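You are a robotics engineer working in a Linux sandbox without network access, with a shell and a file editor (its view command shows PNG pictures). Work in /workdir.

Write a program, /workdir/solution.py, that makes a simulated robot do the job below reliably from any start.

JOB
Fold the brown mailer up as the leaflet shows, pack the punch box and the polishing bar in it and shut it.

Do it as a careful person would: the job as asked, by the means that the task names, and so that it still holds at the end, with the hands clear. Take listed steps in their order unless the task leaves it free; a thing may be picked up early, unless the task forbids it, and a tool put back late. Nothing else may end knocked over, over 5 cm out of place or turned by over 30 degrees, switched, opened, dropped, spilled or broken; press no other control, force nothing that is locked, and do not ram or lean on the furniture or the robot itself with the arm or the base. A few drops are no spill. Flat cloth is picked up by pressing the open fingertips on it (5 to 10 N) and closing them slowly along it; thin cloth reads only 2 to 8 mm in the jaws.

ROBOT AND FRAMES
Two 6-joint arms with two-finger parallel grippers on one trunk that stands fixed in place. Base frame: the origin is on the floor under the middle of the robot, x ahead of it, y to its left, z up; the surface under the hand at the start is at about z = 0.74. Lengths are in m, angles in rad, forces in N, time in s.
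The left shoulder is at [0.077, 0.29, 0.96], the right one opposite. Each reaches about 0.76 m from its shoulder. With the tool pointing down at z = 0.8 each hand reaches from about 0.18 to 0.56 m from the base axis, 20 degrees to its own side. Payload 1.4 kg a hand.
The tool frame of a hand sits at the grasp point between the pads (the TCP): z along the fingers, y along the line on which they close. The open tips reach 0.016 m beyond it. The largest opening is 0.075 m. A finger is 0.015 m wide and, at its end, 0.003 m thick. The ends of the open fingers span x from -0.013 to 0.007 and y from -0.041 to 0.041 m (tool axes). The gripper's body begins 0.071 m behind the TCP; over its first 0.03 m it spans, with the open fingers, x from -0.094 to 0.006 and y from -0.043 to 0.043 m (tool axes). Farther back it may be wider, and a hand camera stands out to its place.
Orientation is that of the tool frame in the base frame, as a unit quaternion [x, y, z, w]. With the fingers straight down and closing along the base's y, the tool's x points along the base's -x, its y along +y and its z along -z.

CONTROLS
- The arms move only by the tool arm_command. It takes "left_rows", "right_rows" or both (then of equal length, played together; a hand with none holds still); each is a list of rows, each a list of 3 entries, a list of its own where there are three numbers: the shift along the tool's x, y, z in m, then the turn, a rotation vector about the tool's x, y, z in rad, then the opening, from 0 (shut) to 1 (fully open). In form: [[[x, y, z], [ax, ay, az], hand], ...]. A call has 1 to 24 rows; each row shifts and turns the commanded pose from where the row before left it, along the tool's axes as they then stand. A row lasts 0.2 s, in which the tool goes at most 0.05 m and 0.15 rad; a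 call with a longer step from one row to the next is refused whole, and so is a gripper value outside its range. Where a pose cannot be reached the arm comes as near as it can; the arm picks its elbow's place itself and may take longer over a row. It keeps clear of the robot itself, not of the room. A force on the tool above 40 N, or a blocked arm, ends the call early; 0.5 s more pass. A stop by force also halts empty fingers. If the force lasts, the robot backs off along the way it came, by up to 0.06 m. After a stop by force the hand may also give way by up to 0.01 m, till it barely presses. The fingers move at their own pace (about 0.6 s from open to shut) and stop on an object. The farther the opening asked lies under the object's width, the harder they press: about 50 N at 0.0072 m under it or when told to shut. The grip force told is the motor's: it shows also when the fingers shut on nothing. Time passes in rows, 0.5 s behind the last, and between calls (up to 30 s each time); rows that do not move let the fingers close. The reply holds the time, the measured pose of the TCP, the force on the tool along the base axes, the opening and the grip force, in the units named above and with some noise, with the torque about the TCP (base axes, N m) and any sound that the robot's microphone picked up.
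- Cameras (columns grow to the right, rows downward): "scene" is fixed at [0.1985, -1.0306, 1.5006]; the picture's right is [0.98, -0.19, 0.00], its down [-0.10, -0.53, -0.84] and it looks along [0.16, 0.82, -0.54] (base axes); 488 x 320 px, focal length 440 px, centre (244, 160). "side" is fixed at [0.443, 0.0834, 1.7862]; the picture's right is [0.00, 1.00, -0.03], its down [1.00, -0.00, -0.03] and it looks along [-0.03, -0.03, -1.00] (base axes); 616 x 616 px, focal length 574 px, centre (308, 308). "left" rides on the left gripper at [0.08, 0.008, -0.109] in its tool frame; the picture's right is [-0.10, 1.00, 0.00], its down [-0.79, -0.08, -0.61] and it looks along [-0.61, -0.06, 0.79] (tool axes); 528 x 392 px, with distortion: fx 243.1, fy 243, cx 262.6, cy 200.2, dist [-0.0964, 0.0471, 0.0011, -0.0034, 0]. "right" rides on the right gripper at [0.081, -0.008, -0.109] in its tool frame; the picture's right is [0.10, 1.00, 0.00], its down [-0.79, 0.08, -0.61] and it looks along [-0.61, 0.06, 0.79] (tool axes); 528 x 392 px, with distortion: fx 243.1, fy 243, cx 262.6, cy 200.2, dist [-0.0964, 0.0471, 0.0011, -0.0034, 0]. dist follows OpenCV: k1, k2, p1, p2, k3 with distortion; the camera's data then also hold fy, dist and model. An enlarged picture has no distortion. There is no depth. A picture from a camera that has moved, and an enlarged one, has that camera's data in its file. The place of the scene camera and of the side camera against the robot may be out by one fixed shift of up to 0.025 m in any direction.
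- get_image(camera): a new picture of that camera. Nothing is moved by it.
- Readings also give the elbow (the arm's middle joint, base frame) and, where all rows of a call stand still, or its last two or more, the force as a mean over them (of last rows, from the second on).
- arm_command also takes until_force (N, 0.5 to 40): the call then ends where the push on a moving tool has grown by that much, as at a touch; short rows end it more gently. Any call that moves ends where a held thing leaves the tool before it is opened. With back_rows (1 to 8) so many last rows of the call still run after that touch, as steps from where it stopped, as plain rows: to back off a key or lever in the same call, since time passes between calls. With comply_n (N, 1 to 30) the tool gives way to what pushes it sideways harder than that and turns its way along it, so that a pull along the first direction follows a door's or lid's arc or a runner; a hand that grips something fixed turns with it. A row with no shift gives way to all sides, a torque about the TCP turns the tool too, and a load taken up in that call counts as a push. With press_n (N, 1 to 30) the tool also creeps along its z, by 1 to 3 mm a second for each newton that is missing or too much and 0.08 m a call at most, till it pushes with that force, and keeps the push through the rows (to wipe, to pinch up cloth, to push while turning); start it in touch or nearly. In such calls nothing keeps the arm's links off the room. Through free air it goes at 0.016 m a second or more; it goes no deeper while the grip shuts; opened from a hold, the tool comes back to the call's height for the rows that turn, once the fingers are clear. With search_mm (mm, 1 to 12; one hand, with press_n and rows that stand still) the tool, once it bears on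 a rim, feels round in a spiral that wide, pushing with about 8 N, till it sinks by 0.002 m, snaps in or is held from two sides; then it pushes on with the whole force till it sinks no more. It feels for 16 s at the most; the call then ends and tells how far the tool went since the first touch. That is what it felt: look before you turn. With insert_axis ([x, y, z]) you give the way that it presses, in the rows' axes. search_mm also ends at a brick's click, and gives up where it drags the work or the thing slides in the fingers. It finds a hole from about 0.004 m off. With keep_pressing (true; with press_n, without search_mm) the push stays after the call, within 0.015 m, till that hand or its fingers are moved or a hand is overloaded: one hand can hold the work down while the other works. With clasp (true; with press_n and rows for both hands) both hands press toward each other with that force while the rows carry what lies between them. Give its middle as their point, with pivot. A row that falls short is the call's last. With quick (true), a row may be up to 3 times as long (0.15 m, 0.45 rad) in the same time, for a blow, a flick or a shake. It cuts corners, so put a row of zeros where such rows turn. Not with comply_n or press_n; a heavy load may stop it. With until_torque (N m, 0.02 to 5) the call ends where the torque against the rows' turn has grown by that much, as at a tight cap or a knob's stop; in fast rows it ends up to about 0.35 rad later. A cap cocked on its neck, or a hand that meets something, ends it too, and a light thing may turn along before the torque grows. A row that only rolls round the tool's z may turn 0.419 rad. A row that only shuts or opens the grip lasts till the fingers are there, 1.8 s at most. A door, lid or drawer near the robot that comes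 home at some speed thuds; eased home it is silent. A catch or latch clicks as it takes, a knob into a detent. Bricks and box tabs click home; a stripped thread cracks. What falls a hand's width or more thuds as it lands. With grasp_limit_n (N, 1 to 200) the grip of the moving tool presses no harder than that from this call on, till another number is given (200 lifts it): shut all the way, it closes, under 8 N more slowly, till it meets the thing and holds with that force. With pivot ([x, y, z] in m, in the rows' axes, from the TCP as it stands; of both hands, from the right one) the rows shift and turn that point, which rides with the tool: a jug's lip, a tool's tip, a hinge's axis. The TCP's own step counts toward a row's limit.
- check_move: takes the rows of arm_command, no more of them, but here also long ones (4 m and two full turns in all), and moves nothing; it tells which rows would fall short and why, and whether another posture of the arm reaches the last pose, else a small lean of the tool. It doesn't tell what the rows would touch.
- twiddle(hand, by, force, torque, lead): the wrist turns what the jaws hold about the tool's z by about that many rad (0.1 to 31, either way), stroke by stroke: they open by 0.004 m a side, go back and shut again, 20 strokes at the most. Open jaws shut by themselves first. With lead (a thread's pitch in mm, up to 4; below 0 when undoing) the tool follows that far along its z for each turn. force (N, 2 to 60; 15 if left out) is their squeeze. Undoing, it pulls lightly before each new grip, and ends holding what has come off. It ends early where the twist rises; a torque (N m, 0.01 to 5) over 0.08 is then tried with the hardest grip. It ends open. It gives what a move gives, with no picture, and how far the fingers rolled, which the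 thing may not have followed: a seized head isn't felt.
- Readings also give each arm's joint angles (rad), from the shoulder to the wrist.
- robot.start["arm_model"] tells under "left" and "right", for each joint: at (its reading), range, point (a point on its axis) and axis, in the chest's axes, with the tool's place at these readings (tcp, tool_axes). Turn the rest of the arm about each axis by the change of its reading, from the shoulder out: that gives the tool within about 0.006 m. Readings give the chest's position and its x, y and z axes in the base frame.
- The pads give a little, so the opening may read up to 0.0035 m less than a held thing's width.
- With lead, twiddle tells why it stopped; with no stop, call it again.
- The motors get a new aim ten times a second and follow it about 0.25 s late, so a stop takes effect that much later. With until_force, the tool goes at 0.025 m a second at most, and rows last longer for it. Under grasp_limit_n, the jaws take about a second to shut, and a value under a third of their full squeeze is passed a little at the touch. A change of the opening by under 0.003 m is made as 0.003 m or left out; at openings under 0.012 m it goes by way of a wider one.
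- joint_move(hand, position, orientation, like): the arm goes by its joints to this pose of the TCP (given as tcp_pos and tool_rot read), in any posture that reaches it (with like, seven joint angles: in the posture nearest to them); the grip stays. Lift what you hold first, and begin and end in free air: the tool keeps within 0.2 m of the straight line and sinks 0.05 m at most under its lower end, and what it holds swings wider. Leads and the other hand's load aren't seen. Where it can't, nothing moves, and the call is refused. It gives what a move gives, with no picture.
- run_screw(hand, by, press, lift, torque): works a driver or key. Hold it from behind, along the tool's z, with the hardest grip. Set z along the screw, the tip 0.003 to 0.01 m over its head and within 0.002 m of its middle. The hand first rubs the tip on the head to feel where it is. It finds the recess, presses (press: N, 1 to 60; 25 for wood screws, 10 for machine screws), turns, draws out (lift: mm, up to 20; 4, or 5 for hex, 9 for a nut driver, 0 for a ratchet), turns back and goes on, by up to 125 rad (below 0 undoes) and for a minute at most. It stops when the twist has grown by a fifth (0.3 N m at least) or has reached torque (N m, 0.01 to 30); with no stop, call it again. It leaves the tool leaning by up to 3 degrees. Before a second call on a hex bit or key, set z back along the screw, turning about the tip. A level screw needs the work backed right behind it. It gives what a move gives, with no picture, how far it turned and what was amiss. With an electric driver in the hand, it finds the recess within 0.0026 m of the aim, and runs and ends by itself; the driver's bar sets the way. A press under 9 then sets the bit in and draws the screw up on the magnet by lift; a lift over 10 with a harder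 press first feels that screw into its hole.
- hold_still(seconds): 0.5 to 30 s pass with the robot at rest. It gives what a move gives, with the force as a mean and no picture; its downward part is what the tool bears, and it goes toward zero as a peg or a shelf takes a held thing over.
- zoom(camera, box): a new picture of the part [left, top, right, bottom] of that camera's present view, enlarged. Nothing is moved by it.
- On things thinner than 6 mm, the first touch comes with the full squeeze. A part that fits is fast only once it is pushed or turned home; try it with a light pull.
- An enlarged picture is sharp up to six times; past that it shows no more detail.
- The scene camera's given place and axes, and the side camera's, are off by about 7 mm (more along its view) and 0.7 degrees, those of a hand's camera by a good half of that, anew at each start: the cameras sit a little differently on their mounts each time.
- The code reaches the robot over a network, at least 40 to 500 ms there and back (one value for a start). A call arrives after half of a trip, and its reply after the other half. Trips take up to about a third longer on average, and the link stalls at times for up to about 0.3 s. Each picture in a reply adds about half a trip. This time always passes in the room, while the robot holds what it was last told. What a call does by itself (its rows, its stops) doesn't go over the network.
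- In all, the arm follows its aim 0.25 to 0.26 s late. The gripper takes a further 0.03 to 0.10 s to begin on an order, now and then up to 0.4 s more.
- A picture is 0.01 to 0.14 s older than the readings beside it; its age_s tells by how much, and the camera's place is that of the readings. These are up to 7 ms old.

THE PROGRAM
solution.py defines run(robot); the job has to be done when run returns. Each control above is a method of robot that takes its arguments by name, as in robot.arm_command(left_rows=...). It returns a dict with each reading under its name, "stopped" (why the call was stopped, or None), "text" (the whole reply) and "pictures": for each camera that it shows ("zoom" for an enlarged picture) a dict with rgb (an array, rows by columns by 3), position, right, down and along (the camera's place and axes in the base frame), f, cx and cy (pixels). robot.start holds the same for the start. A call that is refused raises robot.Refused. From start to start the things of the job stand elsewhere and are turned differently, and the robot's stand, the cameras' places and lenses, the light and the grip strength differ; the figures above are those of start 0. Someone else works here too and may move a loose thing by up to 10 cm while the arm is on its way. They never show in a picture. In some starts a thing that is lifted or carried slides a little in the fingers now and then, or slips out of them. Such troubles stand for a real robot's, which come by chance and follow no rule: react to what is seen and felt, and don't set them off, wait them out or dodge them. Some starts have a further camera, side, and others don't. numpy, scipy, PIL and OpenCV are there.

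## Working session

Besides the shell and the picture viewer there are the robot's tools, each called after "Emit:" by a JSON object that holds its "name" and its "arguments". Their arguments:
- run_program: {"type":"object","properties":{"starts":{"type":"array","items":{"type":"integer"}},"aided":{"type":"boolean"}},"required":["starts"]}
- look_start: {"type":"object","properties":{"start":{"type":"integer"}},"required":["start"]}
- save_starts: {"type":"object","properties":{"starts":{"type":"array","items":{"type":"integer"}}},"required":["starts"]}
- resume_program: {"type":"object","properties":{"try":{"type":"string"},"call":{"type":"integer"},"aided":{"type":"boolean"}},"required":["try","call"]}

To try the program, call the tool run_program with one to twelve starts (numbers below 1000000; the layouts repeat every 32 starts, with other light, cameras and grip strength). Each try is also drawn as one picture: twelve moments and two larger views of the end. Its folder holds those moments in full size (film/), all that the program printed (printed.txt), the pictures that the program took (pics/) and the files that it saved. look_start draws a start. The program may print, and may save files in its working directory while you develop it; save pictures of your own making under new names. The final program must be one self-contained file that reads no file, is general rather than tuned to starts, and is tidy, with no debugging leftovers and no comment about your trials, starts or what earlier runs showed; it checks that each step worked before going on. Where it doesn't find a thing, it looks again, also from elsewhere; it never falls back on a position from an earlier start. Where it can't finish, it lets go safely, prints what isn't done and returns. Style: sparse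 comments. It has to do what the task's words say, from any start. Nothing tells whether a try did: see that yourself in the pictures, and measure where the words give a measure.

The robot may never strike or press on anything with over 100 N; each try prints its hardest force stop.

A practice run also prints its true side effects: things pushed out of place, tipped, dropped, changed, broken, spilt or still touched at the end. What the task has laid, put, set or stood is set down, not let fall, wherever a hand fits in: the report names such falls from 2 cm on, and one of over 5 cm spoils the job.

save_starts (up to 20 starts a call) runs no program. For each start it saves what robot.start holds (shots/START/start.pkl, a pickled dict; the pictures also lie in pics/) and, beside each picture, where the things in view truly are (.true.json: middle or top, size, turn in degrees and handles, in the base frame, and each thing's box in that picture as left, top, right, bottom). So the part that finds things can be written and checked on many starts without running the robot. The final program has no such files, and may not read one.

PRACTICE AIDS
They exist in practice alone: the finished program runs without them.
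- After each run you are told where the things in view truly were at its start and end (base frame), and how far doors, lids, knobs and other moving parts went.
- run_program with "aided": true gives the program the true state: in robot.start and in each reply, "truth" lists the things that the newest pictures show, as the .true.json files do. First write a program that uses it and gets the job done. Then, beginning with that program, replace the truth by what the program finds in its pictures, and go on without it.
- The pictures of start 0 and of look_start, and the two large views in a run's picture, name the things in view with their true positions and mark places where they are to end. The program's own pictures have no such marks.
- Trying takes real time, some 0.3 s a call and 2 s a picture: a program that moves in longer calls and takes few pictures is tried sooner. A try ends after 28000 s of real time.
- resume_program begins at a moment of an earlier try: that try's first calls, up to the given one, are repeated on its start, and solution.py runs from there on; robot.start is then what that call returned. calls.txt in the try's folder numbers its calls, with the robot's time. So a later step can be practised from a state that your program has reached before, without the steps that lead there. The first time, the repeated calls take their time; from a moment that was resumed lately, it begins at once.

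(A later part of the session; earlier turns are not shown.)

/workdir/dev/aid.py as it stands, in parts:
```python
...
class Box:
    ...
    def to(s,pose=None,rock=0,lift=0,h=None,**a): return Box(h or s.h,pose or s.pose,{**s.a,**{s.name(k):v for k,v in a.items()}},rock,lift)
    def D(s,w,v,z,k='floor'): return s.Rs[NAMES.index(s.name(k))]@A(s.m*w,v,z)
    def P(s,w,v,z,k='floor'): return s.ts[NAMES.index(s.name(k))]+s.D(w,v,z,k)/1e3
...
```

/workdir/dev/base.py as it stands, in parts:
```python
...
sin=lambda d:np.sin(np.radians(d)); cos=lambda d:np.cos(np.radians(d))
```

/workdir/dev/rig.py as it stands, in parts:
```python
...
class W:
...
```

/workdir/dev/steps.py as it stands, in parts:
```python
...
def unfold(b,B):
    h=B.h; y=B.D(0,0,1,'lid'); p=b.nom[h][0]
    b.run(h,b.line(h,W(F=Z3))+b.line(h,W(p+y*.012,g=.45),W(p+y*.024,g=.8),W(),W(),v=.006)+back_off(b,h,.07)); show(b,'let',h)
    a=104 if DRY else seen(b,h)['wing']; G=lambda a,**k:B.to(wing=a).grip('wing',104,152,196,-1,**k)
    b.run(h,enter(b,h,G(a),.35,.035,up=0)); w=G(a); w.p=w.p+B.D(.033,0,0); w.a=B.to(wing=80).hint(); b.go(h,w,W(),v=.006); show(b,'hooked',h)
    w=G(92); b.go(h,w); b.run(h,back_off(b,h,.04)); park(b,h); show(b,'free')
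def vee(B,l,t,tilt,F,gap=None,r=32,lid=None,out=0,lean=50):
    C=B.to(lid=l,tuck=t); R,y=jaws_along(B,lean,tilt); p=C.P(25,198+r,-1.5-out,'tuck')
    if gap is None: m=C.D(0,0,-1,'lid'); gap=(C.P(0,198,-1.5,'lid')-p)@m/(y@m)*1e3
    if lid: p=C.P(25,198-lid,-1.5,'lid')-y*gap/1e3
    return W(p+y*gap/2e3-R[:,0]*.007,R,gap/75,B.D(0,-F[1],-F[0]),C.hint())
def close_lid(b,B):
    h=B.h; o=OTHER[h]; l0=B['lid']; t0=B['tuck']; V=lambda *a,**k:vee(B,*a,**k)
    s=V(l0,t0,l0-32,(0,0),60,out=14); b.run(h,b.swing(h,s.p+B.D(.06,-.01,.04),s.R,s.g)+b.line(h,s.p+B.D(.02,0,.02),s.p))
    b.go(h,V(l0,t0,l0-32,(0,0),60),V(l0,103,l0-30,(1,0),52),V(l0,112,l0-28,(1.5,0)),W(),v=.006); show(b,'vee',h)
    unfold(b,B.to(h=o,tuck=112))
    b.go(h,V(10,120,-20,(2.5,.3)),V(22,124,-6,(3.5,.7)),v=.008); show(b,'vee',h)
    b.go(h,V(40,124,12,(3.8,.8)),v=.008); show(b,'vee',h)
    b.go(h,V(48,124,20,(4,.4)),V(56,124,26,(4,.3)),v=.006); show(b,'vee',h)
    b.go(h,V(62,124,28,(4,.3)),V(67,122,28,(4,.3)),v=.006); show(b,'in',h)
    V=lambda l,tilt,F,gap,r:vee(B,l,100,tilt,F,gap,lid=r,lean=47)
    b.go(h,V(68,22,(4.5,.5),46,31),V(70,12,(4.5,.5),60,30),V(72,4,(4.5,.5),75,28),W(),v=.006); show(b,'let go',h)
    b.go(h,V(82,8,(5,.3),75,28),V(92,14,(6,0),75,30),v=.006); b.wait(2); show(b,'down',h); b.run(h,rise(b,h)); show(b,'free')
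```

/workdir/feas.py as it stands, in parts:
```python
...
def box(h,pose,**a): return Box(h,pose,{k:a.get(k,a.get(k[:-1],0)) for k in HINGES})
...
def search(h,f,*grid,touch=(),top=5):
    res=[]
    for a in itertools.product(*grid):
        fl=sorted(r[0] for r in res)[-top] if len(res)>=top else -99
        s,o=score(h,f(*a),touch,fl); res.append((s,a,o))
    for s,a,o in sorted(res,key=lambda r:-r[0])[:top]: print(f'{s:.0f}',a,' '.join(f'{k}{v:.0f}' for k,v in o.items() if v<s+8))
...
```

```bash
cd /workdir && cat dev/rig.py dev/aid.py dev/m.py
```

```text
TIP=A(0,0,.016); KP=A(80,80,80,10,10,10); FRIC=A(.3,.55,.55,.06,.05,.05); L,R_='left','right'; OTHER={L:R_,R_:L}
class W:
    def __init__(s,p=None,R=None,g=None,F=None,a=None): s.p,s.R,s.g,s.F,s.a=p,R,g,F,a
def corner(R,n,g=0):
    """From the middle of the fingertips to their corner that lies farthest against the normal n."""
    m=R.T@n; soft=lambda x:np.clip(x/.08,-1,1)
    return R@A(.0015-.0055*soft(m[0]),-(g*.0375+.003)*soft(m[1]),0)
class Rig:
    def __init__(s,robot):
        s.robot=robot; s.log=[]; s.cmd={}; s.nom={}; s.slack={}; s.truth={}; s.hint={}; s.r=robot.start
        for h in SIDE: s.sync(h)
        s.grip={h:min(1,s.r[h+'_opening']/.075) for h in SIDE}; s.n=0
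        for k,v in RESUME.get(round(s.r['time'],1),{}).items(): setattr(s,k,v)
        if DRY: s.cmd={h:(lambda q:fk(h,q))(s.q_of(h,*s.nom[h][:2])) for h in SIDE}
        s.take(robot.start,0)
    def take(s,r,n=1):
        if 'left_tcp_pos' in r: s.r=r
        s.n+=n; s.truth={**s.truth,**{t['name'].replace('brown mailer ',''):t for t in r.get('truth',[])}}
        s.log.append(dict(state=dict(cmd=dict(s.cmd),nom=dict(s.nom),slack=dict(s.slack),grip=dict(s.grip),truth=s.truth,n=s.n),r={k:v for k,v in s.r.items() if k not in('pictures','text')},pics=r.get('pictures'),truth=r.get('truth')))
        if n and (x:={k:v for k,v in r.items() if not re.match('left[_ ]|right[_ ]|chest|time|stopped|text|truth|pictures|taken|.*times; it',k)}): print('EXTRA',str(x)[:300])
        return r
    def pose(s,h): return np.array(s.r[h+'_tcp_pos']),Rot.from_quat(s.r[h+'_tool_rot']).as_matrix()
    def sync(s,h): s.cmd[h]=s.pose(h); s.nom[h]=(*s.tip(h),Z3); s.slack[h]=np.zeros(6)
    def q_of(s,h,tip,R):
        q=true_ik(h,CAL[h],tip-R@TIP,R)
        if q is None: raise RuntimeError(f'no ik {h} {tip}')
        return q
    def at(s,h,q):
        p,R=true_tool(h,CAL[h],q); return p+R@TIP,R
    def tip(s,h): return s.at(h,ik(h,*s.pose(h)))
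    def Jt(s,h,q):
        J=jac(h,q); return J[:3]+np.cross(J[3:].T,fk(h,q)[1]@TIP).T
    def rows(s,h,pts):
        out=[]; q0=s.q_of(h,*s.nom[h][:2])
        for p,R,g,F,a in pts:
            q=s.q_of(h,p,R); s.slack[h]=np.clip(s.slack[h]+(q-q0)/.004,-1,1); q0=q
            qc=q+(s.Jt(h,q).T@F+.8*FRIC*s.slack[h])/KP
            if np.any(qc<QLO) or np.any(qc>QHI) or qc[2]<BEND+.1: raise RuntimeError(f'limit {h} {qc.round(2)} {p}')
            out.append((*fk(h,qc),g,a,F)); s.nom[h]=(p,R,F)
        return out
    def line(s,h,*wps,v=.03,w=.09,f=3):
        p,R,F=s.nom[h]; g=s.grip[h]; out=[]
        for wp in wps:
            if not isinstance(wp,W): wp=W(wp)
            p1=p if wp.p is None else wp.p; R1=R if wp.R is None else wp.R; F1=F if wp.F is None else np.array(wp.F,float); g=g if wp.g is None else wp.g
            d=logm(R.T@R1); n=int(np.ceil(max(1,np.linalg.norm(p1-p)/v,np.linalg.norm(d)/w,np.linalg.norm(F1-F)/f)-1e-6))
            out+=[(p+(p1-p)*k/n,R@rv(d*k/n),g,F+(F1-F)*k/n,wp.a if k==n else None) for k in range(1,n+1)]; p,R,F=p1,R1,F1
        s.grip[h]=g; return s.rows(h,out)
    def swing(s,h,tip,R,g=None):
        q0=s.q_of(h,*s.nom[h][:2]); q1=s.q_of(h,tip,R); n=max(1,int(np.abs(q1-q0).max()/.115)); s.grip[h]=g=s.grip[h] if g is None else g
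        while True:
            P=[s.at(h,q0+(q1-q0)*k/n) for k in range(n+1)]
            if all(np.linalg.norm(a[0]-c[0])<.036 and np.linalg.norm(logm(a[1].T@c[1]))<.115 for a,c in zip(P,P[1:])): return s.rows(h,[(*x,g,Z3,None) for x in P[1:]])
            n+=1
    def play(s,opt={},**paths):
        n=max(len(v) for v in paths.values()); paths={h:v+[v[-1]]*(n-len(v)) for h,v in paths.items()}
        for i in range(0,n,24):
            a={}; s.hint=[[v[k][3] for v in paths.values()] for k in range(i,min(n,i+24))]
            for h,v in paths.items():
                p,R=s.cmd[h]; rows=[]
                for p1,R1,g,*_ in v[i:i+24]:
                    rows.append([(R.T@(p1-p)).tolist(),logm(R.T@R1).tolist(),float(g)]); p,R=p1,R1
                a[h+'_rows']=rows; s.cmd[h]=(p,R)
            r=s.take(s.robot.arm_command(**a,**opt))
            if short:=[v for k,v in r.items() if 'out of reach' in k]: r['stopped']=r['stopped'] or str(short)
            if r['stopped']:
                for h in SIDE: s.sync(h)
                raise RuntimeError('STOP '+r['stopped'])
        return r
    def go(s,h,*wps,**kw): return s.play(**{h:s.line(h,*wps,**kw)})
    def braced(s,h,*wps,**kw):
        o=OTHER[h]; F0=s.nom[h][2]; rows=s.line(h,*wps,**kw); p,R,F=s.nom[o]
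        return s.play(**{h:rows,o:s.rows(o,[(p,R,s.grip[o],F-(r[4]-F0)*A(.8,.8,0),None) for r in rows])})
    def run(s,h,rows,**opt): return s.play(opt,**{h:rows})
    def wait(s,t): s.take(s.robot.hold_still(seconds=t))
    def pic(s,cam): return s.take(s.robot.get_image(camera=cam))['pictures'][cam]
    def zoom_at(s,c,name,P,half):
        u,v=c.project(P); k=c.f[0]*half/np.linalg.norm(P-c.p); Wd,H=c.size; kx=k*Wd/H
        return s.take(s.robot.zoom(camera=name,box=[int(max(0,u-kx)),int(max(0,v-k)),int(min(Wd,u+kx)),int(min(H,v+k))]))['pictures']['zoom']
    def force(s,h):
        q=ik(h,*s.pose(h)); tau=KP*(ik(h,*s.cmd[h])-q)
        return np.linalg.lstsq(s.Jt(h,q).T/FRIC[:,None],tau/FRIC,rcond=None)[0]
    def save(s): pickle.dump(s.log,open('log.pkl','wb'))
LONG={'front':'front wall','back':'back wall','lid':'lid','tuck':'tuck flap'}
for n_,w_ in(('L','left'),('R','right')): LONG.update({k+n_:w_+' '+v for k,v in dict(fear='front ear',bear='back ear',outer='outer wall',top='wall top',inner='inner wall',wing='lid wing').items()})
class Box:
    """The mailer as the hand h sees it: w runs toward that hand's side, v toward the lid, in mm and degrees."""
    def __init__(s,h,pose,a,rock=0,lift=0):
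        s.h,s.pose,s.a,s.m=h,tuple(pose),a,-SIDE[h]
        Rs,ts=place((*pose[:2],np.radians(pose[2])),np.radians([a[k] for k in HINGES]))
        o=ts[0]+Rs[0]@A(0,.0475,0); r=rv(-Rs[0][:,0]*np.radians(rock)); s.Rs,s.ts=r@Rs,o+(ts-o)@r.T+UP*lift/1e3
    def name(s,k): return k if k in PANELS else k+s.h[0].upper()
    def __getitem__(s,k): return s.a[s.name(k)]
    def to(s,pose=None,rock=0,lift=0,h=None,**a): return Box(h or s.h,pose or s.pose,{**s.a,**{s.name(k):v for k,v in a.items()}},rock,lift)
    def D(s,w,v,z,k='floor'): return s.Rs[NAMES.index(s.name(k))]@A(s.m*w,v,z)
    def P(s,w,v,z,k='floor'): return s.ts[NAMES.index(s.name(k))]+s.D(w,v,z,k)/1e3
    def grip(s,k,w,v,d,cam,g=None,F=None):
        z=s.D(cos(d),sin(d),0,k); x=cam*s.D(sin(d),-cos(d),0,k)
        return W(s.P(w,v,0,k),np.stack([x,np.cross(z,x),z],1),g,F,s.hint())
    def hint(s): return {**s.a,'pose':s.pose}
def aim(h,az,lean,roll=0): m=-SIDE[h]; return Rz(m*az)@Ry(-lean)@DOWN@Rz(m*roll)
def seen(b,h):
    t=b.truth['brown mailer']; return Box(h,(*t['centre'][:2],t['yaw']),{k:b.truth[v]['now'] if v in b.truth else 0 for k,v in LONG.items()})
def show(b,tag,*hs):
    N=seen(b,R_); t=b.truth['brown mailer']; x=f"#{b.n} {tag} box {t['centre'][0]*1e3:.0f},{t['centre'][1]*1e3:.0f},{t['yaw']:.0f}"+(f" tilt{t['tilt']} z{t['centre'][2]*1e3-741:.0f}" if t['tilt'] else '')
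    last=getattr(b,'shown',{}); x+=' '+' '.join(f"{k}={v:.0f}" for k,v in N.a.items() if abs(v-last.get(k,0))>1.5); b.shown={k:v if abs(v-last.get(k,0))>1.5 else last.get(k,0) for k,v in N.a.items()}
    R=Rz(t['yaw'])
    for h in hs: x+=f" |{h[0]} {((b.tip(h)[0]-N.ts[0])@R*1e3).round(0)} e{((b.tip(h)[0]-b.nom[h][0])@R*1e3).round(0)} F{(b.force(h)@R).round(1)} o{b.r[h+'_opening']*1e3:.0f}"
    print(re.sub(' +',' ',x.replace('. ',' ').replace('.]',']')).replace('[ ','['))
def run(robot):
    b=Rig(robot)
    try: main(b)
    except RuntimeError as e:
        if DRY: raise
        print('ERR',e)
    finally: b.save()
def hcam(b,h):
    c=Cam(b.log[0]['pics'][h] if b.log[0]['pics'] and h in b.log[0]['pics'] else b.pic(h)); c.p,c.R=true_cam(h,CAL[h],ik(h,*b.pose(h))); return c
def soft(b,f,*a,**k):
    try: return f(*a,**k)
    except RuntimeError as e:
        if 'STOP' not in str(e): raise
        print(e)
DRY=False
DRY=False
def main(b):
    B=seen(b,L).to(back=89,lid=0); B=present(b,B); pack(b,B,'punch box',0); park(b,L); drop_lid(b,B,R_)
    B=look(b,R_); B=take_lid(b,B,L,0); B=present(b,B); pack(b,B,'polishing bar',17); park(b,R_); B=present(b,B,(.44,0,-90)); tuck(b,B); B=B.to(tuck=92); wing(b,B,1)
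    b.run(L,back_off(b,L,.08,.45)); B=B.to(wing=172).to(h=L); wing(b,B,0); B=B.to(wing=92,tuck=92 if DRY else seen(b,L)['tuck']); close_lid(b,B); look(b,L); b.pic('scene')
```

```bash
cd /workdir && cat dev/base.py dev/kin.py dev/model.py dev/arm.py dev/cal15.py dev/calfit.py; cat mk.sh; cat dry.py; cat feas.py
```

```text
import itertools, json, pickle, time, re, numpy as np, cv2
from scipy.spatial.transform import Rotation as Rot
np.set_printoptions(precision=4,suppress=True,linewidth=200)
A=lambda *v: np.array(v,float)
def rv(v): return Rot.from_rotvec(v).as_matrix()
def logm(R): return Rot.from_matrix(R).as_rotvec()
def unit(v): v=np.asarray(v,float); return v/np.linalg.norm(v)
DOWN=np.diag([-1.,1,-1]); Z3=np.zeros(3); UP=A(0,0,1)
def Rz(d): return rv([0,0,np.radians(d)])
def Rx(d): return rv([np.radians(d),0,0])
def Ry(d): return rv([0,np.radians(d),0])
sin=lambda d:np.sin(np.radians(d)); cos=lambda d:np.cos(np.radians(d))
SIDE={'left':1,'right':-1}
QLO=A(-2.583,-1.536,.035,-1.536,.035,-2.059); QHI=A(3.019,2.059,3.054,1.536,3.107,2.059)
UPPER,FORE,BEND,WRIST,TOOL=.264,.2522,.2402,.074,A(.0438,0,.1665)
def shoulder(h): return A(.06,.3*SIDE[h],.96)
def fk(h,q,links=False):
    s=SIDE[h]; a=-s*q[0]; e=A(np.cos(a),np.sin(a),0); n=A(-e[1],e[0],0); Z=A(0,0,1)
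    d=lambda t:e*np.sin(t)+Z*np.cos(t)
    S=shoulder(h)+.02*e; E=S+UPPER*d(q[1]); J=E+FORE*d(q[1]+q[2]-BEND); t=q[1]+q[2]+q[3]; W=J+WRIST*d(t)
    k=d(t-np.pi/2)
    R=np.stack([-k,n,d(t)],1)@rv([-s*(q[4]-np.pi/2),0,0])@rv([0,0,-s*q[5]])
    if links: return S,E,J,W,W+R@TOOL,R
    return W+R@TOOL,R
def ik(h,p,R):
    s=SIDE[h]; W=np.asarray(p)-R@TOOL-shoulder(h); a=np.arctan2(W[1],W[0])
    e=A(np.cos(a),np.sin(a),0); n=A(-e[1],e[0],0); z=R[:,2]
    q5=np.pi/2+s*np.arcsin(np.clip(z@n,-1,1)); t=np.arctan2(z@e,z[2])%(2*np.pi)
    r=np.hypot(W[0],W[1])-.02-WRIST*np.sin(t); hh=W[2]-WRIST*np.cos(t); L=np.hypot(r,hh)
    c=(L*L-UPPER**2-FORE**2)/(2*UPPER*FORE)
    if abs(c)>1: return None
    b=np.arccos(c); q2=np.arctan2(r,hh)-np.arctan2(FORE*np.sin(b),UPPER+FORE*c)
    k=e*np.sin(t-np.pi/2)+A(0,0,np.cos(t-np.pi/2)); y=np.cross(z,-k)
    return A(-s*a,q2,b+BEND,t-q2-b-BEND,q5,-s*np.arctan2(R[:,0]@y,R[:,0]@-k))
def margin(h,p,R):
    q=ik(h,p,R)
    return -9 if q is None else min(np.min(q-QLO),np.min(QHI-q),q[2]-BEND-.15)
def jac(h,q):
    p,R=fk(h,q); J=np.zeros((6,6))
    for i in range(6):
        d=np.zeros(6); d[i]=1e-5; p1,R1=fk(h,q+d); J[:3,i]=(p1-p)/1e-5; J[3:,i]=logm(R1@R.T)/1e-5
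    return J
def mirror(half): return half+[(-u,v) for u,v in half[::-1]]
def build_panels():
    """name: (parent, hinge point, hinge axis, outline) of the flat blank, in mm."""
    ear=[(75,50),(114,50),(117.5,53.5),(117.5,87.7),(93.5,102.5),(75,103.5)]
    notch=[(-11,-106.3),(-9.5,-100.8),(-5.5,-96.8),(0,-95.5)]
    P={'floor':(None,None,None,mirror([(78,-47.5),(78,47.5)])),
       'front':('floor',(0,-47.5),(-1,0),mirror([(-u,v) for u,v in notch[:3][::-1]]+[(75,-106.3),(75,-47.5)])),
       'back':('floor',(0,47.5),(1,0),mirror([(75,47.5),(75,106.5)])),
       'lid':('back',(0,106.5),(1,0),mirror([(67,106.5),(67,198)])),
       'tuck':('lid',(0,198),(1,0),mirror([(62,198),(62,229.5),(59.3,239.5),(52,246.8),(42,249.5)]))}
    for n,s in(('R',1),('L',-1)):
        side={'fear':('front',75,[(u,-v) for u,v in ear]),'bear':('back',75,ear),
              'outer':('floor',78,[(78,-48.6),(137.3,-48.6),(137.3,48.6),(78,48.6)]),
              'top':('outer'+n,137.3,[(137.3,-44.3),(144.2,-44.3),(144.2,44.3),(137.3,44.3)]),
              'inner':('top'+n,144.2,[(144.2,-44.3),(200.7,-41.5),(200.7,41.5),(144.2,44.3)]),
              'wing':('lid',67,[(67,107.5),(84.5,112),(101,125),(116.3,146.5),(116.3,172.5),(67,190)])}
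        for k,(parent,u,poly) in side.items(): P[k+n]=(parent,(s*u,0),(0,-s),[(s*a,c) for a,c in poly])
    out={}
    for k,(parent,at,axis,poly) in P.items():
        poly=np.array(poly,float)/1e3
        if np.sum(poly[:,0]*np.roll(poly[:,1],-1)-poly[:,1]*np.roll(poly[:,0],-1))<0: poly=poly[::-1]
        out[k]=(parent,at and A(*at,0)/1e3,axis and A(*axis,0),poly)
    return out
PANELS=build_panels(); NAMES=list(PANELS); HINGES=NAMES[1:]; HALF=.0015; TABLE=.74
def inside(poly,X,grow=0):
    a=poly[:,None]; c=np.roll(poly,-1,0)[:,None]; dy=c[...,1]-a[...,1]
    hit=((a[...,1]>X[:,1])!=(c[...,1]>X[:,1]))&(X[:,0]<a[...,0]+(X[:,1]-a[...,1])*(c[...,0]-a[...,0])/np.where(dy==0,1,dy))
    return hit.sum(0)%2==1
def edge_samples(step=.005):
    rows=[]
    for i,(k,(_,_,_,poly)) in enumerate(PANELS.items()):
        loops=[poly]
        if k=='floor': loops+=[A((s*71.3-2.4,-11),(s*71.3-2.4,11),(s*71.3+2.4,11),(s*71.3+2.4,-11))/1e3 for s in(1,-1)]
        for loop in loops:
            for a,c in zip(loop,np.roll(loop,-1,0)):
                L=np.linalg.norm(c-a); t=(c-a)/L; n=max(1,int(round(L/step)))
                for x in a+(c-a)*((np.arange(n)+.5)/n)[:,None]:
                    o=(x+A(t[1],-t[0])*.0004)[None]
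                    crease=any(inside(q[3],o)[0] for kk,q in PANELS.items() if kk!=k)
                    tab=k[:5]=='inner' and abs(x[0])>.2 and abs(x[1])<.012
                    if not tab: rows.append((i,*x,*t,crease))
    r=np.array(rows); z=np.zeros((len(r),1))
    return r[:,0].astype(int),np.hstack([r[:,1:3],z]),np.hstack([r[:,3:5],z]),r[:,5]>0
E_PANEL,E_POINT,E_DIR,E_CREASE=edge_samples()
def place(pose,angles):
    """Rotation and shift of each panel in the base frame."""
    Rs=[rv([0,0,pose[2]])]; ts=[A(pose[0],pose[1],TABLE+HALF)]
    for k,a in zip(HINGES,angles):
        parent,at,axis,_=PANELS[k]; j=NAMES.index(parent); r=rv(axis*a)
        Rs.append(Rs[j]@r); ts.append(ts[j]+Rs[j]@(at-r@at))
    return np.array(Rs),np.array(ts)
class Cam:
    def __init__(s,pic):
        s.p=np.array(pic['position']); s.R=Rot.from_matrix(np.stack([pic['right'],pic['down'],pic['along']],1)).as_matrix()
        s.f=A(pic['f'],pic.get('fy',pic['f'])); s.c=A(pic['cx'],pic['cy'])-.5; s.dist=pic.get('dist'); s.rgb=pic['rgb']; s.size=A(*s.rgb.shape[1::-1])
    def pixel(s,X):
        z=np.maximum(X[...,2:],1e-3); m=X[...,:2]/z
        if s.dist is not None:
            k1,k2,p1,p2,_=s.dist; x,y=m[...,0],m[...,1]; r=np.minimum(x*x+y*y,4); g=1+k1*r+k2*r*r
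            m=np.stack([x*g+2*p1*x*y+p2*(r+2*x*x),y*g+p1*(r+2*y*y)+2*p2*x*y],-1)
        return m*s.f+s.c
    def project(s,X): return s.pixel((X-s.p)@s.R)
def hidden(X,eye,Rs,ts,own=None,gap=.002):
    """Which of the points X lie behind a panel, and which have a panel behind them."""
    front=np.zeros(len(X),bool); behind=front.copy(); L=np.linalg.norm(X-eye,axis=1)
    for i,k in enumerate(NAMES):
        e=(eye-ts[i])@Rs[i]; d=(X-eye)@Rs[i]; t=(np.sign(e[2])*HALF-e[2])/np.where(np.abs(d[:,2])<1e-9,1e-9,d[:,2])
        hit=inside(PANELS[k][3],e[:2]+t[:,None]*d[:,:2])&(t>0)
        if own is not None: hit&=own!=i
        front|=hit&((1-t)*L>gap); behind|=hit&((1-t)*L<=gap)
    return front,behind
MOUNT={'left':(A(.080,.008,-.109),rv(np.radians([-28.45,-31.38,91.8]))),'right':(A(.080,-.008,-.1085),rv(np.radians([-30.58,-27.72,81.1])))}
def true_tool(h,c,q):
    p,R=fk(h,q+c[:6]); r=rv(c[9:12]); S=shoulder(h)
    return S+c[6:9]+r@(p-S),r@R
def true_ik(h,c,p,R):
    r=rv(c[9:12]).T; S=shoulder(h); q=ik(h,S+r@(p-S-c[6:9]),r@R)
    return None if q is None else q-c[:6]
def true_cam(h,c,q):
    p,R=true_tool(h,c,q); return p+R@(MOUNT[h][0]+c[12:15]),R@rv(c[15:18])@MOUNT[h][1]
def cam_q(h,p,R):
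    R=R@MOUNT[h][1].T; return ik(h,p-R@MOUNT[h][0],R)
def tip_points(s): return A(*[(x,s*(37.5+y),z) for x,z,t in((7,16,2.6),(-4,16,2.6),(7,-8,6),(-25,-8,6)) for y in(0,t)])/1e3
def finger_tips(h,cam,rgb):
    """Pixels of the two open fingertips in a hand's picture."""
    g=cv2.resize(rgb.max(2).astype('f4'),None,fx=4,fy=4,interpolation=cv2.INTER_LINEAR); out=[]
    for s in(-1,1):
        uv=cam.pixel((tip_points(s)-MOUNT[h][0])@MOUNT[h][1]); u,v=np.round((uv[0]+.5)*4).astype(int)
        m=np.zeros((104,120),'u1'); cv2.fillConvexPoly(m,cv2.convexHull(np.round(((uv+.5)*4-.5-[u-60,v-24])*16).astype('i4')),1,shift=4)
        k=np.ones((13,13),'u1'); inner=(m-cv2.erode(m,k)).astype('f4'); outer=(cv2.dilate(m,k)-m).astype('f4')
        w=g[v-124:v+180,u-160:u+160]; dark=np.percentile(w,4); w=np.clip((w-dark-20)/110,0,1).astype('f4')
        score=cv2.matchTemplate(w,outer/outer.sum()-inner/inner.sum(),cv2.TM_CCORR); _,best,_,at=cv2.minMaxLoc(score)
        if best<.4: return None
        out.append(uv[0]+(A(*at)-100)/4)
    return np.array(out)
CAL={h:np.array(v) for h,v in {'left': [-0.00096, -0.00112, 0.0163, -0.03421, -0.00977, 0.08013, -0.00472, 0.00344, 0.00102, 0.00871, -0.00992, 0.00013, 0.00451, -0.00134, -0.00601, 0.00513, -0.00183, -0.00206], 'right': [-0.00482, 0.01405, 0.01044, 0.00627, -0.01284, -0.02703, 0.0035, 0.0026, 0.00265, -0.0089, -0.01806, -0.00068, 0.00207, 0.00247, -0.01137, -0.0028, -0.0048, -0.00146]}.items()}
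for f in('lib','kin','model'): exec(open(f'dev/{f}.py').read())
from scipy.optimize import least_squares
def sample(im,uv): return cv2.remap(im,uv[...,0].astype('f4'),uv[...,1].astype('f4'),cv2.INTER_LINEAR,borderMode=cv2.BORDER_REPLICATE)
def truepose(T):
    T={t['name']:t for t in T}; m=T['brown mailer']; src=[(0,0)];dst=[m['centre'][:2]]
    ref={'back wall':(0,77.2),'front wall':(0,-76.8),'lid':(0,152.4),'tuck flap':(0,224)}
    for n,s in(('left',-1),('right',1)):
        for k,v in{'back ear':(95.5,75.5),'front ear':(95.5,-75.5),'inner wall':(172.9,0),'outer wall':(108,0),'wall top':(140.8,0),'lid wing':(88.3,152.3)}.items(): ref[n+' '+k]=(s*v[0],v[1])
    for k,v in ref.items():
        if 'brown mailer '+k in T: src.append(A(*v)/1e3); dst.append(T['brown mailer '+k]['centre'][:2])
    src=np.array(src);dst=np.array(dst)
    return least_squares(lambda x:np.r_[((src@Rz(np.degrees(x[2]))[:2,:2].T+x[:2])-dst).ravel(),.02*(x[2]-np.radians(m['yaw']))],[*m['centre'][:2],np.radians(m['yaw'])]).x
def fitcam(cam,pose,wide=True):
    Rs,ts=place(pose,np.zeros(16)); m=~E_CREASE
    X=(E_POINT[m]+[0,0,HALF])@Rs[0].T+ts[0]; T=E_DIR[m]@Rs[0].T; N=np.cross(T,[0,0,1])
    im=cam.rgb.astype('f4'); Y=im[...,0]-im[...,2]*1.03
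    p0,R0=cam.p.copy(),cam.R.copy(); piv=p0+R0[:,2]*.14
    def setc(x): r=rv(x[3:]); cam.R=r@R0; cam.p=piv+r@(p0-piv)+x[:3]
    x=np.zeros(6)
    for W in ((20,16,12,8,5,4,3,3) if wide else(6,4,3,3)):
        setc(x); uv=cam.project(X); t=cam.project(X+T*.001)-uv; t/=np.linalg.norm(t,axis=1)[:,None]; n=np.stack([t[:,1],-t[:,0]],1)
        n*=np.sign(np.sum(n*(cam.project(X+N*.001)-uv),1))[:,None]
        ok=(uv>4).all(1)&(uv<cam.size-5).all(1)&((X-cam.p)@cam.R[:,2]>.03)&~((uv[:,1]>165)&(np.abs(uv[:,0]-263)<np.minimum(8+(uv[:,1]-165)*.7,np.where(uv[:,1]>285,125,75))))
        s=np.arange(-W-1,W+1.01,.5); pr=sample(Y,uv[:,None]+n[:,None]*s[:,None]); g=pr[:,:-2]-pr[:,2:]; ss=s[1:-1]
        k=np.argmax(g*np.exp(-.5*(ss/W)**2),1); k=np.clip(k,1,len(ss)-2); i=np.arange(len(k))
        w=np.exp(-.5*((ss-ss[k][:,None])/1.)**2)*np.maximum(g,0)**2; d=(w*ss).sum(1)/(w.sum(1)+1e-9); ok&=g[i,k]>12
        tgt=uv+n*d[:,None]
        def res(x): setc(x); return np.r_[np.sum((cam.project(X[ok])-tgt[ok])*n[ok],1),x[:3]/.02,x[3:]/.1]
        r=least_squares(res,x,loss='cauchy',f_scale=max(.4,W/6),x_scale=.01); x=r.x
    setc(x); e=np.full(len(X),np.nan); e[ok]=r.fun[:-6]
    sc=np.sum((cam.project(X+N*.001)-cam.project(X))*n,1)
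    return x,np.mean(np.abs(r.fun[:-6])<.7),ok.sum(),uv[ok],e/sc,np.sqrt(np.diag(np.linalg.inv(r.jac.T@r.jac)))*.4
if __name__=='__main__':
  L=pickle.load(open('runs/009_start15/log.pkl','rb')); out=[]; ims=[]; E=[]
  for k,e in enumerate(L):
    if not e['cmd'] or not e['pics']: continue
    h=list(e['pics'])[0]; cam=Cam(e['pics'][h]); pose=truepose(e['truth']); r=e['r']
    p=np.array(r[h+'_tcp_pos']); R=Rot.from_quat(r[h+'_tool_rot']).as_matrix(); p0,R0=cam.p.copy(),cam.R.copy()
    x,inl,n,uv,err,sd=fitcam(cam,pose); dR=cam.R@R0.T; tip=p+R[:,2]*.016; tip1=cam.p+dR@(tip-p0)
    print(k,h,'tip',((tip1-tip)*1e3).round(1),'z',round((tip1[2]-.743)*1e3,1),'rot',np.degrees(logm(dR)).round(1),round(inl,2),n,(sd[:3]*1e3).max().round(1))
    out.append(dict(k=k,h=h,p=p,R=R,qc=ik(h,*e['cmd'][h]),cp0=p0,cR0=R0,cp=cam.p,cR=cam.R,inl=inl,n=n,pose=pose,sd=sd))
    if inl>.6: E.append(err)
  pickle.dump((out,E),open('cal.pkl','wb'))
#!/bin/bash
# mk.sh [-r run call] files...
cd /workdir; RES="RESUME={}"
if [ "$1" = -r ]; then RES=$(python3 - "$2" "$3" <<'P'
import sys,glob,pickle
L=pickle.load(open(glob.glob(f'runs/{sys.argv[1]}*/log.pkl')[0],'rb')); e=[e for e in L if e['state']['n']==int(sys.argv[2])][-1]
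pickle.dump(e,open('resume.pkl','wb'))
print(f"class _R(dict):\n    def get(s,k,d): return pickle.loads({pickle.dumps(e['state'])!r})\nRESUME=_R()")
P
); shift 3; else rm -f resume.pkl; fi
(cat dev/base.py dev/kin.py dev/model.py dev/arm.py dev/cal15.py; echo "$RES"; cat dev/rig.py dev/aid.py "$@") > solution.py
"""Kinematic dry run of solution.py with clearances: dry.py [start] [dx]"""
import sys,os,pickle,json,glob,io,contextlib,numpy as np
from scipy.spatial import cKDTree
n=sys.argv[1] if len(sys.argv)>1 else '15'
G={}; exec(compile(open('solution.py').read(),'solution.py','exec'),G); globals().update({k:G[k] for k in('rv','Rot','A','ik','fk','margin','PANELS','NAMES','HINGES','place','inside','LONG','SIDE','true_tool','CAL')})
G['DRY']=True; G['KP']=G['KP']*1e6
if len(sys.argv)>2: G['EDGE']=float(sys.argv[2])
def shell(x,y,z,d=9):
    g=np.stack(np.meshgrid(*[np.linspace(a,b,max(2,int((b-a)/d)+1)) for a,b in(x,y,z)],indexing='ij'),-1)
    m=np.ones(g.shape[:3],bool); m[1:-1,1:-1,1:-1]=False; return g[m]
FIN=[]
for z in np.arange(16,-59,-3.):
    x0=np.interp(-z,(-16,10,30,45,50),(-4,-27,-44,-69,-90)); t=np.interp(-z,(-16,10,30,48),(3,6,13.5,20))
    for x in np.linspace(x0,7,int((7-x0)/5)+2): FIN+=[(x,0,z),(x,t*(1 if x>-30 else .6),z)]
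FIN=np.array(FIN)
RIGID=np.vstack([shell((-94,7),(-42,42),(-101,-60)),[(-43+30*np.cos(a),30*np.sin(a),z) for a in np.arange(0,6.28,.35) for z in range(-200,-100,10)],shell((0,70),(-10,10),(-128,-116)),shell((66,106),(-26,26),(-138,-106))])
def balls(h,q):
    S,E,J,W,_,_=fk(h,q,True); u=lambda v:v/np.linalg.norm(v); n=u(np.cross([0,0,1],W-S)); k=np.cross(u(W-J),n); E=E+.057*np.cross(u(J-E),n)
    return np.array([[*(a+(c-a)*t),r] for a,c,r,m in((W+.04*k,W+.088*k,.04,3),(W,J,.032,3),(J,E,.046,12)) for t in np.linspace(0,1,m)])
def apart(a,aa,c,ca):
    ta,tc=cKDTree(a),cKDTree(c)
    return min(ta.query(c,distance_upper_bound=.06)[0].min(),(ta.query(ca[:,:3])[0]-ca[:,3]).min(),(tc.query(aa[:,:3])[0]-aa[:,3]).min(),(np.linalg.norm(aa[:,None,:3]-ca[:,:3],axis=2)-aa[:,3:]-ca[:,3]).min()-.015)
def cloud(h,p,R,o):
    q=ik(h,p,R); pt,Rt=true_tool(h,CAL[h],q); f=FIN+[0,o*500,0]; X=np.vstack([f,f*[1,-1,1],RIGID])/1e3
    S,E,J,W,_,_=fk(h,q,True); d=pt-p
    arm=balls(h,q)
    return pt+X@Rt.T,X[:,2],arm
def panel_dist(X,Rs,ts,far=.012):
    out={}
    for i,k in enumerate(NAMES):
        Y=(X-ts[i])@Rs[i]; poly=PANELS[k][3]; Y=Y[(np.abs(Y[:,2])<far)&(Y[:,:2]>poly.min(0)-far).all(1)&(Y[:,:2]<poly.max(0)+far).all(1)]
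        if not len(Y): continue
        a=poly[:,None]; e=np.roll(poly,-1,0)[:,None]-a; t=np.clip(((Y[:,:2]-a)*e).sum(2)/(e*e).sum(2),0,1)
        d=np.where(inside(poly,Y[:,:2]),0,np.linalg.norm(Y[:,:2]-a-t[...,None]*e,axis=2).min(0))
        out[k]=(np.hypot(d,np.maximum(np.abs(Y[:,2])-.0015,0))).min()
    return out
class Mock:
    def __init__(s):
        s.start=pickle.load(open(f'shots/{n}/start.pkl','rb')); T={}
        for f in glob.glob(f'shots/{n}/pics/*.true.json'):
            d=json.load(open(f))
            for t in (d if isinstance(d,list) else d['things']): T[t['name']]=t
        if os.path.exists('resume.pkl'):
            e=pickle.load(open('resume.pkl','rb')); s.start.update(e['r']); T={t['name']:t for t in e['state']['truth'].values()}
            for h,(p,R,F) in e['state']['nom'].items(): pass
        for k,v in LONG.items(): T.setdefault('brown mailer '+v,{'name':'brown mailer '+v,'now':0})
        s.T=T; s.start['truth']=list(T.values()); s.r={k:v for k,v in s.start.items() if k!='pictures'}; s.r['stopped']=None; s.n=0
    def hint(s,a):
        for k,v in (a or {}).items():
            if k=='pose': s.T['brown mailer'].update(centre=[v[0],v[1],.741],yaw=v[2])
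            else: s.T['brown mailer '+LONG[k]]['now']=v
    def arm_command(s,left_rows=None,right_rows=None,**kw):
        b=sys._getframe(1).f_locals['s']; s.n+=1; bad={}
        if not hasattr(s,'P'): s.P={h:(b.log[0]['state']['cmd'][h]) for h in SIDE}
        def note(k,d,lim):
            if d<lim: bad[k]=min(bad.get(k,9),d)
        for i in range(len(left_rows or right_rows)):
            for a in b.hint[i]: s.hint(a)
            for h,rows in(('left',left_rows),('right',right_rows)):
                if not rows: continue
                d,w,g=rows[i]; p,R=s.P[h]; assert s.n+i==1 or np.linalg.norm(d)<=.05 and np.linalg.norm(w)<=.15,(d,w)
                s.P[h]=p,R=p+R@d,R@rv(w); s.r[h+'_tcp_pos']=p.tolist(); s.r[h+'_tool_rot']=Rot.from_matrix(R).as_quat().tolist(); s.r[h+'_opening']=g*.075
                note(h[0]+' joint(mrad)',margin(h,p,R),.08)
            C={h:cloud(h,*s.P[h],s.r[h+'_opening']) for h in SIDE}; (a,_,aa),(c,_,ca)=C.values()
            note('HANDS',apart(a,aa,c,ca),.015)
            m=s.T['brown mailer']; Rs,ts=place((*m['centre'][:2],np.radians(m['yaw'])),np.radians([s.T['brown mailer '+LONG[k]]['now'] for k in HINGES]))
            for h,(X,z,arm) in C.items():
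                note(h[0]+' PLATE',np.linalg.norm(np.maximum(np.maximum(A(-.1,-.34,.84)-X,X-A(.185,.34,.875)),0),axis=1).min(),.012)
                on=X[(z<-.012)&(X[:,0]>G.get('EDGE',0)-.005)]
                if len(on): note(h[0]+' table',on[:,2].min()-.74,.008)
                for k,d in panel_dist(X[z<-.056],Rs,ts).items(): note(h[0]+' BODY-'+k,d,.005)
                for k,d in panel_dist(np.delete(arm,2,0)[:,:3],Rs,ts,.06).items(): note(h[0]+' ARM-'+k,d-.037,.005)
                if 'FIN' in os.environ:
                    for k,d in panel_dist(X[(z>=-.056)&(z<.0)],Rs,ts).items(): note(h[0]+' fin-'+k,d,.0006) if s.r[h+'_opening']>.004 or k[:3] not in('lid','win') else 0
            s.r['time']+=.2
        s.r['time']+=.7
        if bad: print(f'call {s.n} {line()}:',', '.join(f'{k} {v*1e3:.0f}' for k,v in bad.items()),file=sys.stderr)
        return dict(s.r)
    def get_image(s,camera): return dict(s.r,pictures={camera:s.start['pictures'][camera]})
    def zoom(s,camera,box): return dict(s.r,pictures={'zoom':s.start['pictures'][camera]})
    def hold_still(s,seconds): s.r['time']+=seconds; return dict(s.r)
OFF=open('solution.py').read().split('DRY=False\n')[0].count('\n')+1
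def line():
    f=sys._getframe(); o=[]
    while f:
        if f.f_code.co_filename=='solution.py' and f.f_lineno>OFF: o.append(f'{f.f_code.co_name}:{f.f_lineno-OFF}')
        f=f.f_back
    return '<'.join(o[:2])
G['Rig'].save=lambda s:None
m=Mock()
try:
    with contextlib.redirect_stdout(io.StringIO()): G['run'](m)
    print('dry ok',m.n,'calls',round(m.r['time']),'s')
except RuntimeError as e:
    import traceback; print('FAIL',e,[f'{f.name}:{f.lineno-OFF}' for f in traceback.extract_tb(e.__traceback__) if f.filename=='solution.py' and f.lineno>OFF])
import numpy as np,re,itertools
from scipy.spatial import cKDTree
for f in('base','kin','model','arm'): exec(open(f'dev/{f}.py').read())
RESUME={}
for f in('rig','aid'): exec(open(f'dev/{f}.py').read())
src=open('dry.py').read(); exec(src[src.index('def shell'):src.index('def cloud')])
def box(h,pose,**a): return Box(h,pose,{k:a.get(k,a.get(k[:-1],0)) for k in HINGES})
def cloud(h,w,g=0):
    g=w.g if w.g is not None else g
    p=w.p-w.R@TIP; f=FIN+[0,g*37.5,0]; X=np.vstack([f,f*[1,-1,1],RIGID])/1e3; q=ik(h,p,w.R)
    if q is None: return None
    _,E,J,W_,_,_=fk(h,q,True); arm=balls(h,q)
    return p+X@w.R.T,X[:,2],arm,margin(h,p,w.R)*57.3
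def pdist(X,B,skip=(),far=.02):
    out={}
    for i,k in enumerate(NAMES):
        if k in skip: continue
        Y=(X-B.ts[i])@B.Rs[i]; poly=PANELS[k][3]; Y=Y[(np.abs(Y[:,2])<far)&(Y[:,:2]>poly.min(0)-far).all(1)&(Y[:,:2]<poly.max(0)+far).all(1)]
        if not len(Y): continue
        a=poly[:,None]; e=np.roll(poly,-1,0)[:,None]-a; t=np.clip(((Y[:,:2]-a)*e).sum(2)/(e*e).sum(2),0,1)
        d=np.where(inside(poly,Y[:,:2]),0,np.linalg.norm(Y[:,:2]-a-t[...,None]*e,axis=2).min(0))
        out[k]=(np.hypot(d,np.maximum(np.abs(Y[:,2])-.0015,0))).min()*1e3
    return out
pl=lambda X:np.linalg.norm(np.maximum(np.maximum(A(-.1,-.34,.84)-X,X-A(.185,.34,.875)),0),axis=1).min()*1e3
def score(h,seq,touch=(),floor=-99):
    """seq: (Box, W, other hand's W or None)"""
    o={}
    def note(k,v): o[k]=min(o.get(k,999),v)
    C=[cloud(h,w) for _,w,_ in seq]
    if any(c is None for c in C): return -99,{}
    for X,z,arm,J in C:
        note('J',J-6); note('table',min((X[z<-.012,2].min()-.74)*1e3,(arm[:,2].min()-.74)*1e3-35)); note('plate',min(pl(X),pl(arm[:,:3])-35)-5)
    if min(o.values())<floor: return min(o.values()),o
    for (B,w,ow),(X,z,arm,J) in zip(seq,C):
        t=[B.name(k) for k in touch]
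        for k,d in pdist(X[z<-.058],B).items(): note(k,d)
        for k,d in pdist(np.delete(arm,2,0)[:,:3],B,far=.07).items(): note('a-'+k,d-38)
        for k,d in pdist(X[(z>=-.058)&(z<-.008)],B,t).items(): note('f-'+k,d*1.5)
        if ow is not None:
            c,_,ca,_=cloud(OTHER[h],ow)
            note('hands',1e3*apart(X,arm,c,ca)-5)
        if min(o.values())<floor: break
    return min(o.values()),o
def search(h,f,*grid,touch=(),top=5):
    res=[]
    for a in itertools.product(*grid):
        fl=sorted(r[0] for r in res)[-top] if len(res)>=top else -99
        s,o=score(h,f(*a),touch,fl); res.append((s,a,o))
    for s,a,o in sorted(res,key=lambda r:-r[0])[:top]: print(f'{s:.0f}',a,' '.join(f'{k}{v:.0f}' for k,v in o.items() if v<s+8))
def press(p,R,g=0): return W(p-corner(R,UP,g)+UP*HALF,R,g)
```

```bash
cd /workdir && cat > t.py <<'E'
exec(open('feas.py').read()); exec(open('dev/steps.py').read())
ang=dict(front=89,back=89,lid=4,tuck=92,fear=90,bear=90,outer=90,top=90,inner=90,wing=92)
def wk(B,a=172,gap=7):
    y=B.D(0,0,1,'lid'); z=B.D(-sin(72),-cos(72),0,'lid'); x=B.D(cos(72),-sin(72),0,'lid'); R=np.stack([x,np.cross(z,x),z],1)
    C=B.to(wing=a); n=C.D(0,0,-1,'wing')
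    p=C.P(np.interp(a,(90,160),(103,99)),140,-1.5,'wing')-x*(.0015-.0055*np.clip(x@n/.08,-1,1))-y*(gap/2e3+.003*(y@n<0))
    return W(p,R,gap/75)
def f(x,y,turn,lean,t0):
    B=box(L,(x,y,-90+turn),**ang); BR=B.to(h=R_); ow=wk(BR); B=BR.to(wing=172).to(h=L); l0=4
    V=lambda *a,**k:vee(B,*a,lean=lean,**k)
    s=[(B,V(l0,92,t0,(0,0),60,out=14),ow),(B.to(tuck=112),V(l0,112,t0+4,(0,0)),ow)]
    B=B.to(h=R_,wing=92).to(h=L)
    s+=[(B.to(lid=l,tuck=124),V(l,124,t,(0,0)),None) for l,t in((22,-6),(40,12),(56,26),(67,28))]
    return s
def g(x,y,turn):
    B=box(R_,(x,y,-90+turn),**ang); return [(B.to(wing=172),wk(B),None)]
search(L,f,(.42,.44),(-.04,0,.04),(-30,-20,-10,0,10,20),(50,60,70),(-28,-20),touch=('tuck','lid'),top=14)
search(R_,g,(.42,.44),(-.04,0,.04),(-30,-20,-10,0,10,20),touch=('wing','lid'),top=36)
E
python3 t.py
```

```text
24 (0.42, 0, 10, 50, -28) J26 f-wingL24 lid24 f-front27
24 (0.42, 0, 10, 50, -20) J29 f-wingL24 lid24 f-front27
24 (0.44, 0, 10, 50, -20) J31 f-wingL24 lid24 f-front27
24 (0.42, -0.04, 10, 50, -28) J28 f-wingL24 lid24 f-front27
24 (0.42, -0.04, 10, 50, -20) f-wingL24 lid24 f-front27
24 (0.44, -0.04, 10, 50, -28) J25 f-wingL24 lid24 f-front27
24 (0.44, -0.04, 10, 50, -20) f-wingL24 lid24 f-front27
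24 (0.42, 0.04, 10, 50, -20) J24 f-wingL24 lid24 f-front27
24 (0.44, 0.04, 10, 50, -20) J26 f-wingL24 lid24 f-front27
24 (0.42, 0, 20, 50, -28) J29 f-wingL24 lid24 f-front27
24 (0.42, 0, 20, 50, -20) J29 f-wingL24 lid24 f-front27
24 (0.44, 0, 20, 50, -28) J30 f-wingL24 lid24 f-front27
24 (0.44, 0, 20, 50, -20) f-wingL24 lid24 f-front27
24 (0.44, 0.04, 20, 50, -28) J27 f-wingL24 lid24 f-front27
6 (0.42, -0.04, -10) f-tuck6
6 (0.42, 0, -10) f-tuck6
6 (0.44, -0.04, -10) f-tuck6
6 (0.44, 0, -10) f-tuck6
6 (0.42, 0, 0) f-tuck6
6 (0.44, 0, 0) f-tuck6
6 (0.42, -0.04, 0) J13 f-tuck6
6 (0.42, 0.04, -10) f-tuck6
6 (0.42, 0.04, 0) f-tuck6
6 (0.44, -0.04, 0) J12 f-tuck6
6 (0.44, 0.04, -10) f-tuck6
6 (0.44, 0.04, 0) f-tuck6
6 (0.42, 0, -30) f-tuck6
6 (0.42, 0.04, -30) f-tuck6
6 (0.44, 0, -30) f-tuck6
6 (0.44, 0.04, -30) f-tuck6
6 (0.42, -0.04, -20) f-tuck6
6 (0.42, 0, -20) f-tuck6
6 (0.44, -0.04, -20) f-tuck6
6 (0.44, 0, -20) f-tuck6
6 (0.42, -0.04, -30) f-tuck6
6 (0.44, -0.04, -30) f-tuck6
6 (0.42, 0.04, -20) f-tuck6
6 (0.44, 0.04, -20) f-tuck6
6 (0.42, -0.04, 10) J10 f-tuck6
6 (0.42, 0, 10) J11 f-tuck6
6 (0.42, 0.04, 10) J13 f-tuck6
6 (0.44, -0.04, 10) J10 f-tuck6
6 (0.44, 0, 10) J11 f-tuck6
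6 (0.44, 0.04, 10) J12 f-tuck6
6 (0.42, 0, 20) J8 f-tuck6
6 (0.42, 0.04, 20) J10 f-tuck6
6 (0.44, 0.04, 20) J10 f-tuck6
4 (0.44, 0, 20) J4 f-tuck6
-6 (0.42, -0.04, 20) J-6
-11 (0.44, -0.04, 20) J-11
```

```bash
cd /workdir && sed -i 's/B=present(b,B,(.44,0,-90))/B=present(b,B,(.425,0,-83))/' dev/m.py && ./mk.sh -r 052 153 dev/steps.py dev/m.py && python3 dry.py
```

```text
FAIL limit left [ 0.21  0.93  0.81  1.57  0.58 -1.13] [0.4511 0.0843 0.9356] ['main:198', 'close_lid:184']call 8 pack:144<main:196: l BODY-front 3, l ARM-tuck 2
call 9 pack:145<main:196: l BODY-front 3, l ARM-tuck 2
```

```bash
cd /workdir && sed -i 's/s=V(l0,t0,l0-32,(0,0),60,out=14)/s=V(l0,t0,l0-25,(0,0),60,out=14)/; s/V(l0,t0,l0-32,(0,0),60),V(l0,103,l0-30,(1,0),52),V(l0,112,l0-28,(1.5,0))/V(l0,t0,l0-25,(0,0),60),V(l0,103,l0-25,(1,0),52),V(l0,112,l0-25,(1.5,0))/' dev/steps.py && ./mk.sh -r 052 153 dev/steps.py dev/m.py && python3 dry.py
```

```text
dry ok 69 calls 538 scall 8 pack:144<main:196: l BODY-front 3, l ARM-tuck 2
call 9 pack:145<main:196: l BODY-front 3, l ARM-tuck 2
call 56 unfold:175<close_lid:186: r BODY-lid 0, r BODY-tuck 0, r BODY-wingR 0
```

```bash
cd /workdir && sed -i "s/b.run(h,back_off(b,h,.04)); park(b,h); show(b,'free')/b.run(h,back_off(b,h,.11)); show(b,'free')/" dev/steps.py && sed -i 's/close_lid(b,B); look(b,L); /close_lid(b,B); b.pic("side"); /' dev/m.py && ./mk.sh -r 052 153 dev/steps.py dev/m.py && python3 dry.py
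```

```text
dry ok 67 calls 531 scall 8 pack:144<main:196: l BODY-front 3, l ARM-tuck 2
call 9 pack:145<main:196: l BODY-front 3, l ARM-tuck 2
call 56 unfold:175<close_lid:186: r BODY-lid 0, r BODY-tuck 0, r BODY-wingR 0
call 60 unfold:176<close_lid:186: r PLATE 0
call 61 close_lid:187<main:198: r PLATE 0
call 62 close_lid:188<main:198: r PLATE 0
call 63 close_lid:189<main:198: r PLATE 0
call 64 close_lid:190<main:198: r PLATE 0
call 65 close_lid:192<main:198: r PLATE 0
call 66 close_lid:193<main:198: r PLATE 0
call 67 close_lid:193<main:198: r PLATE 0
```

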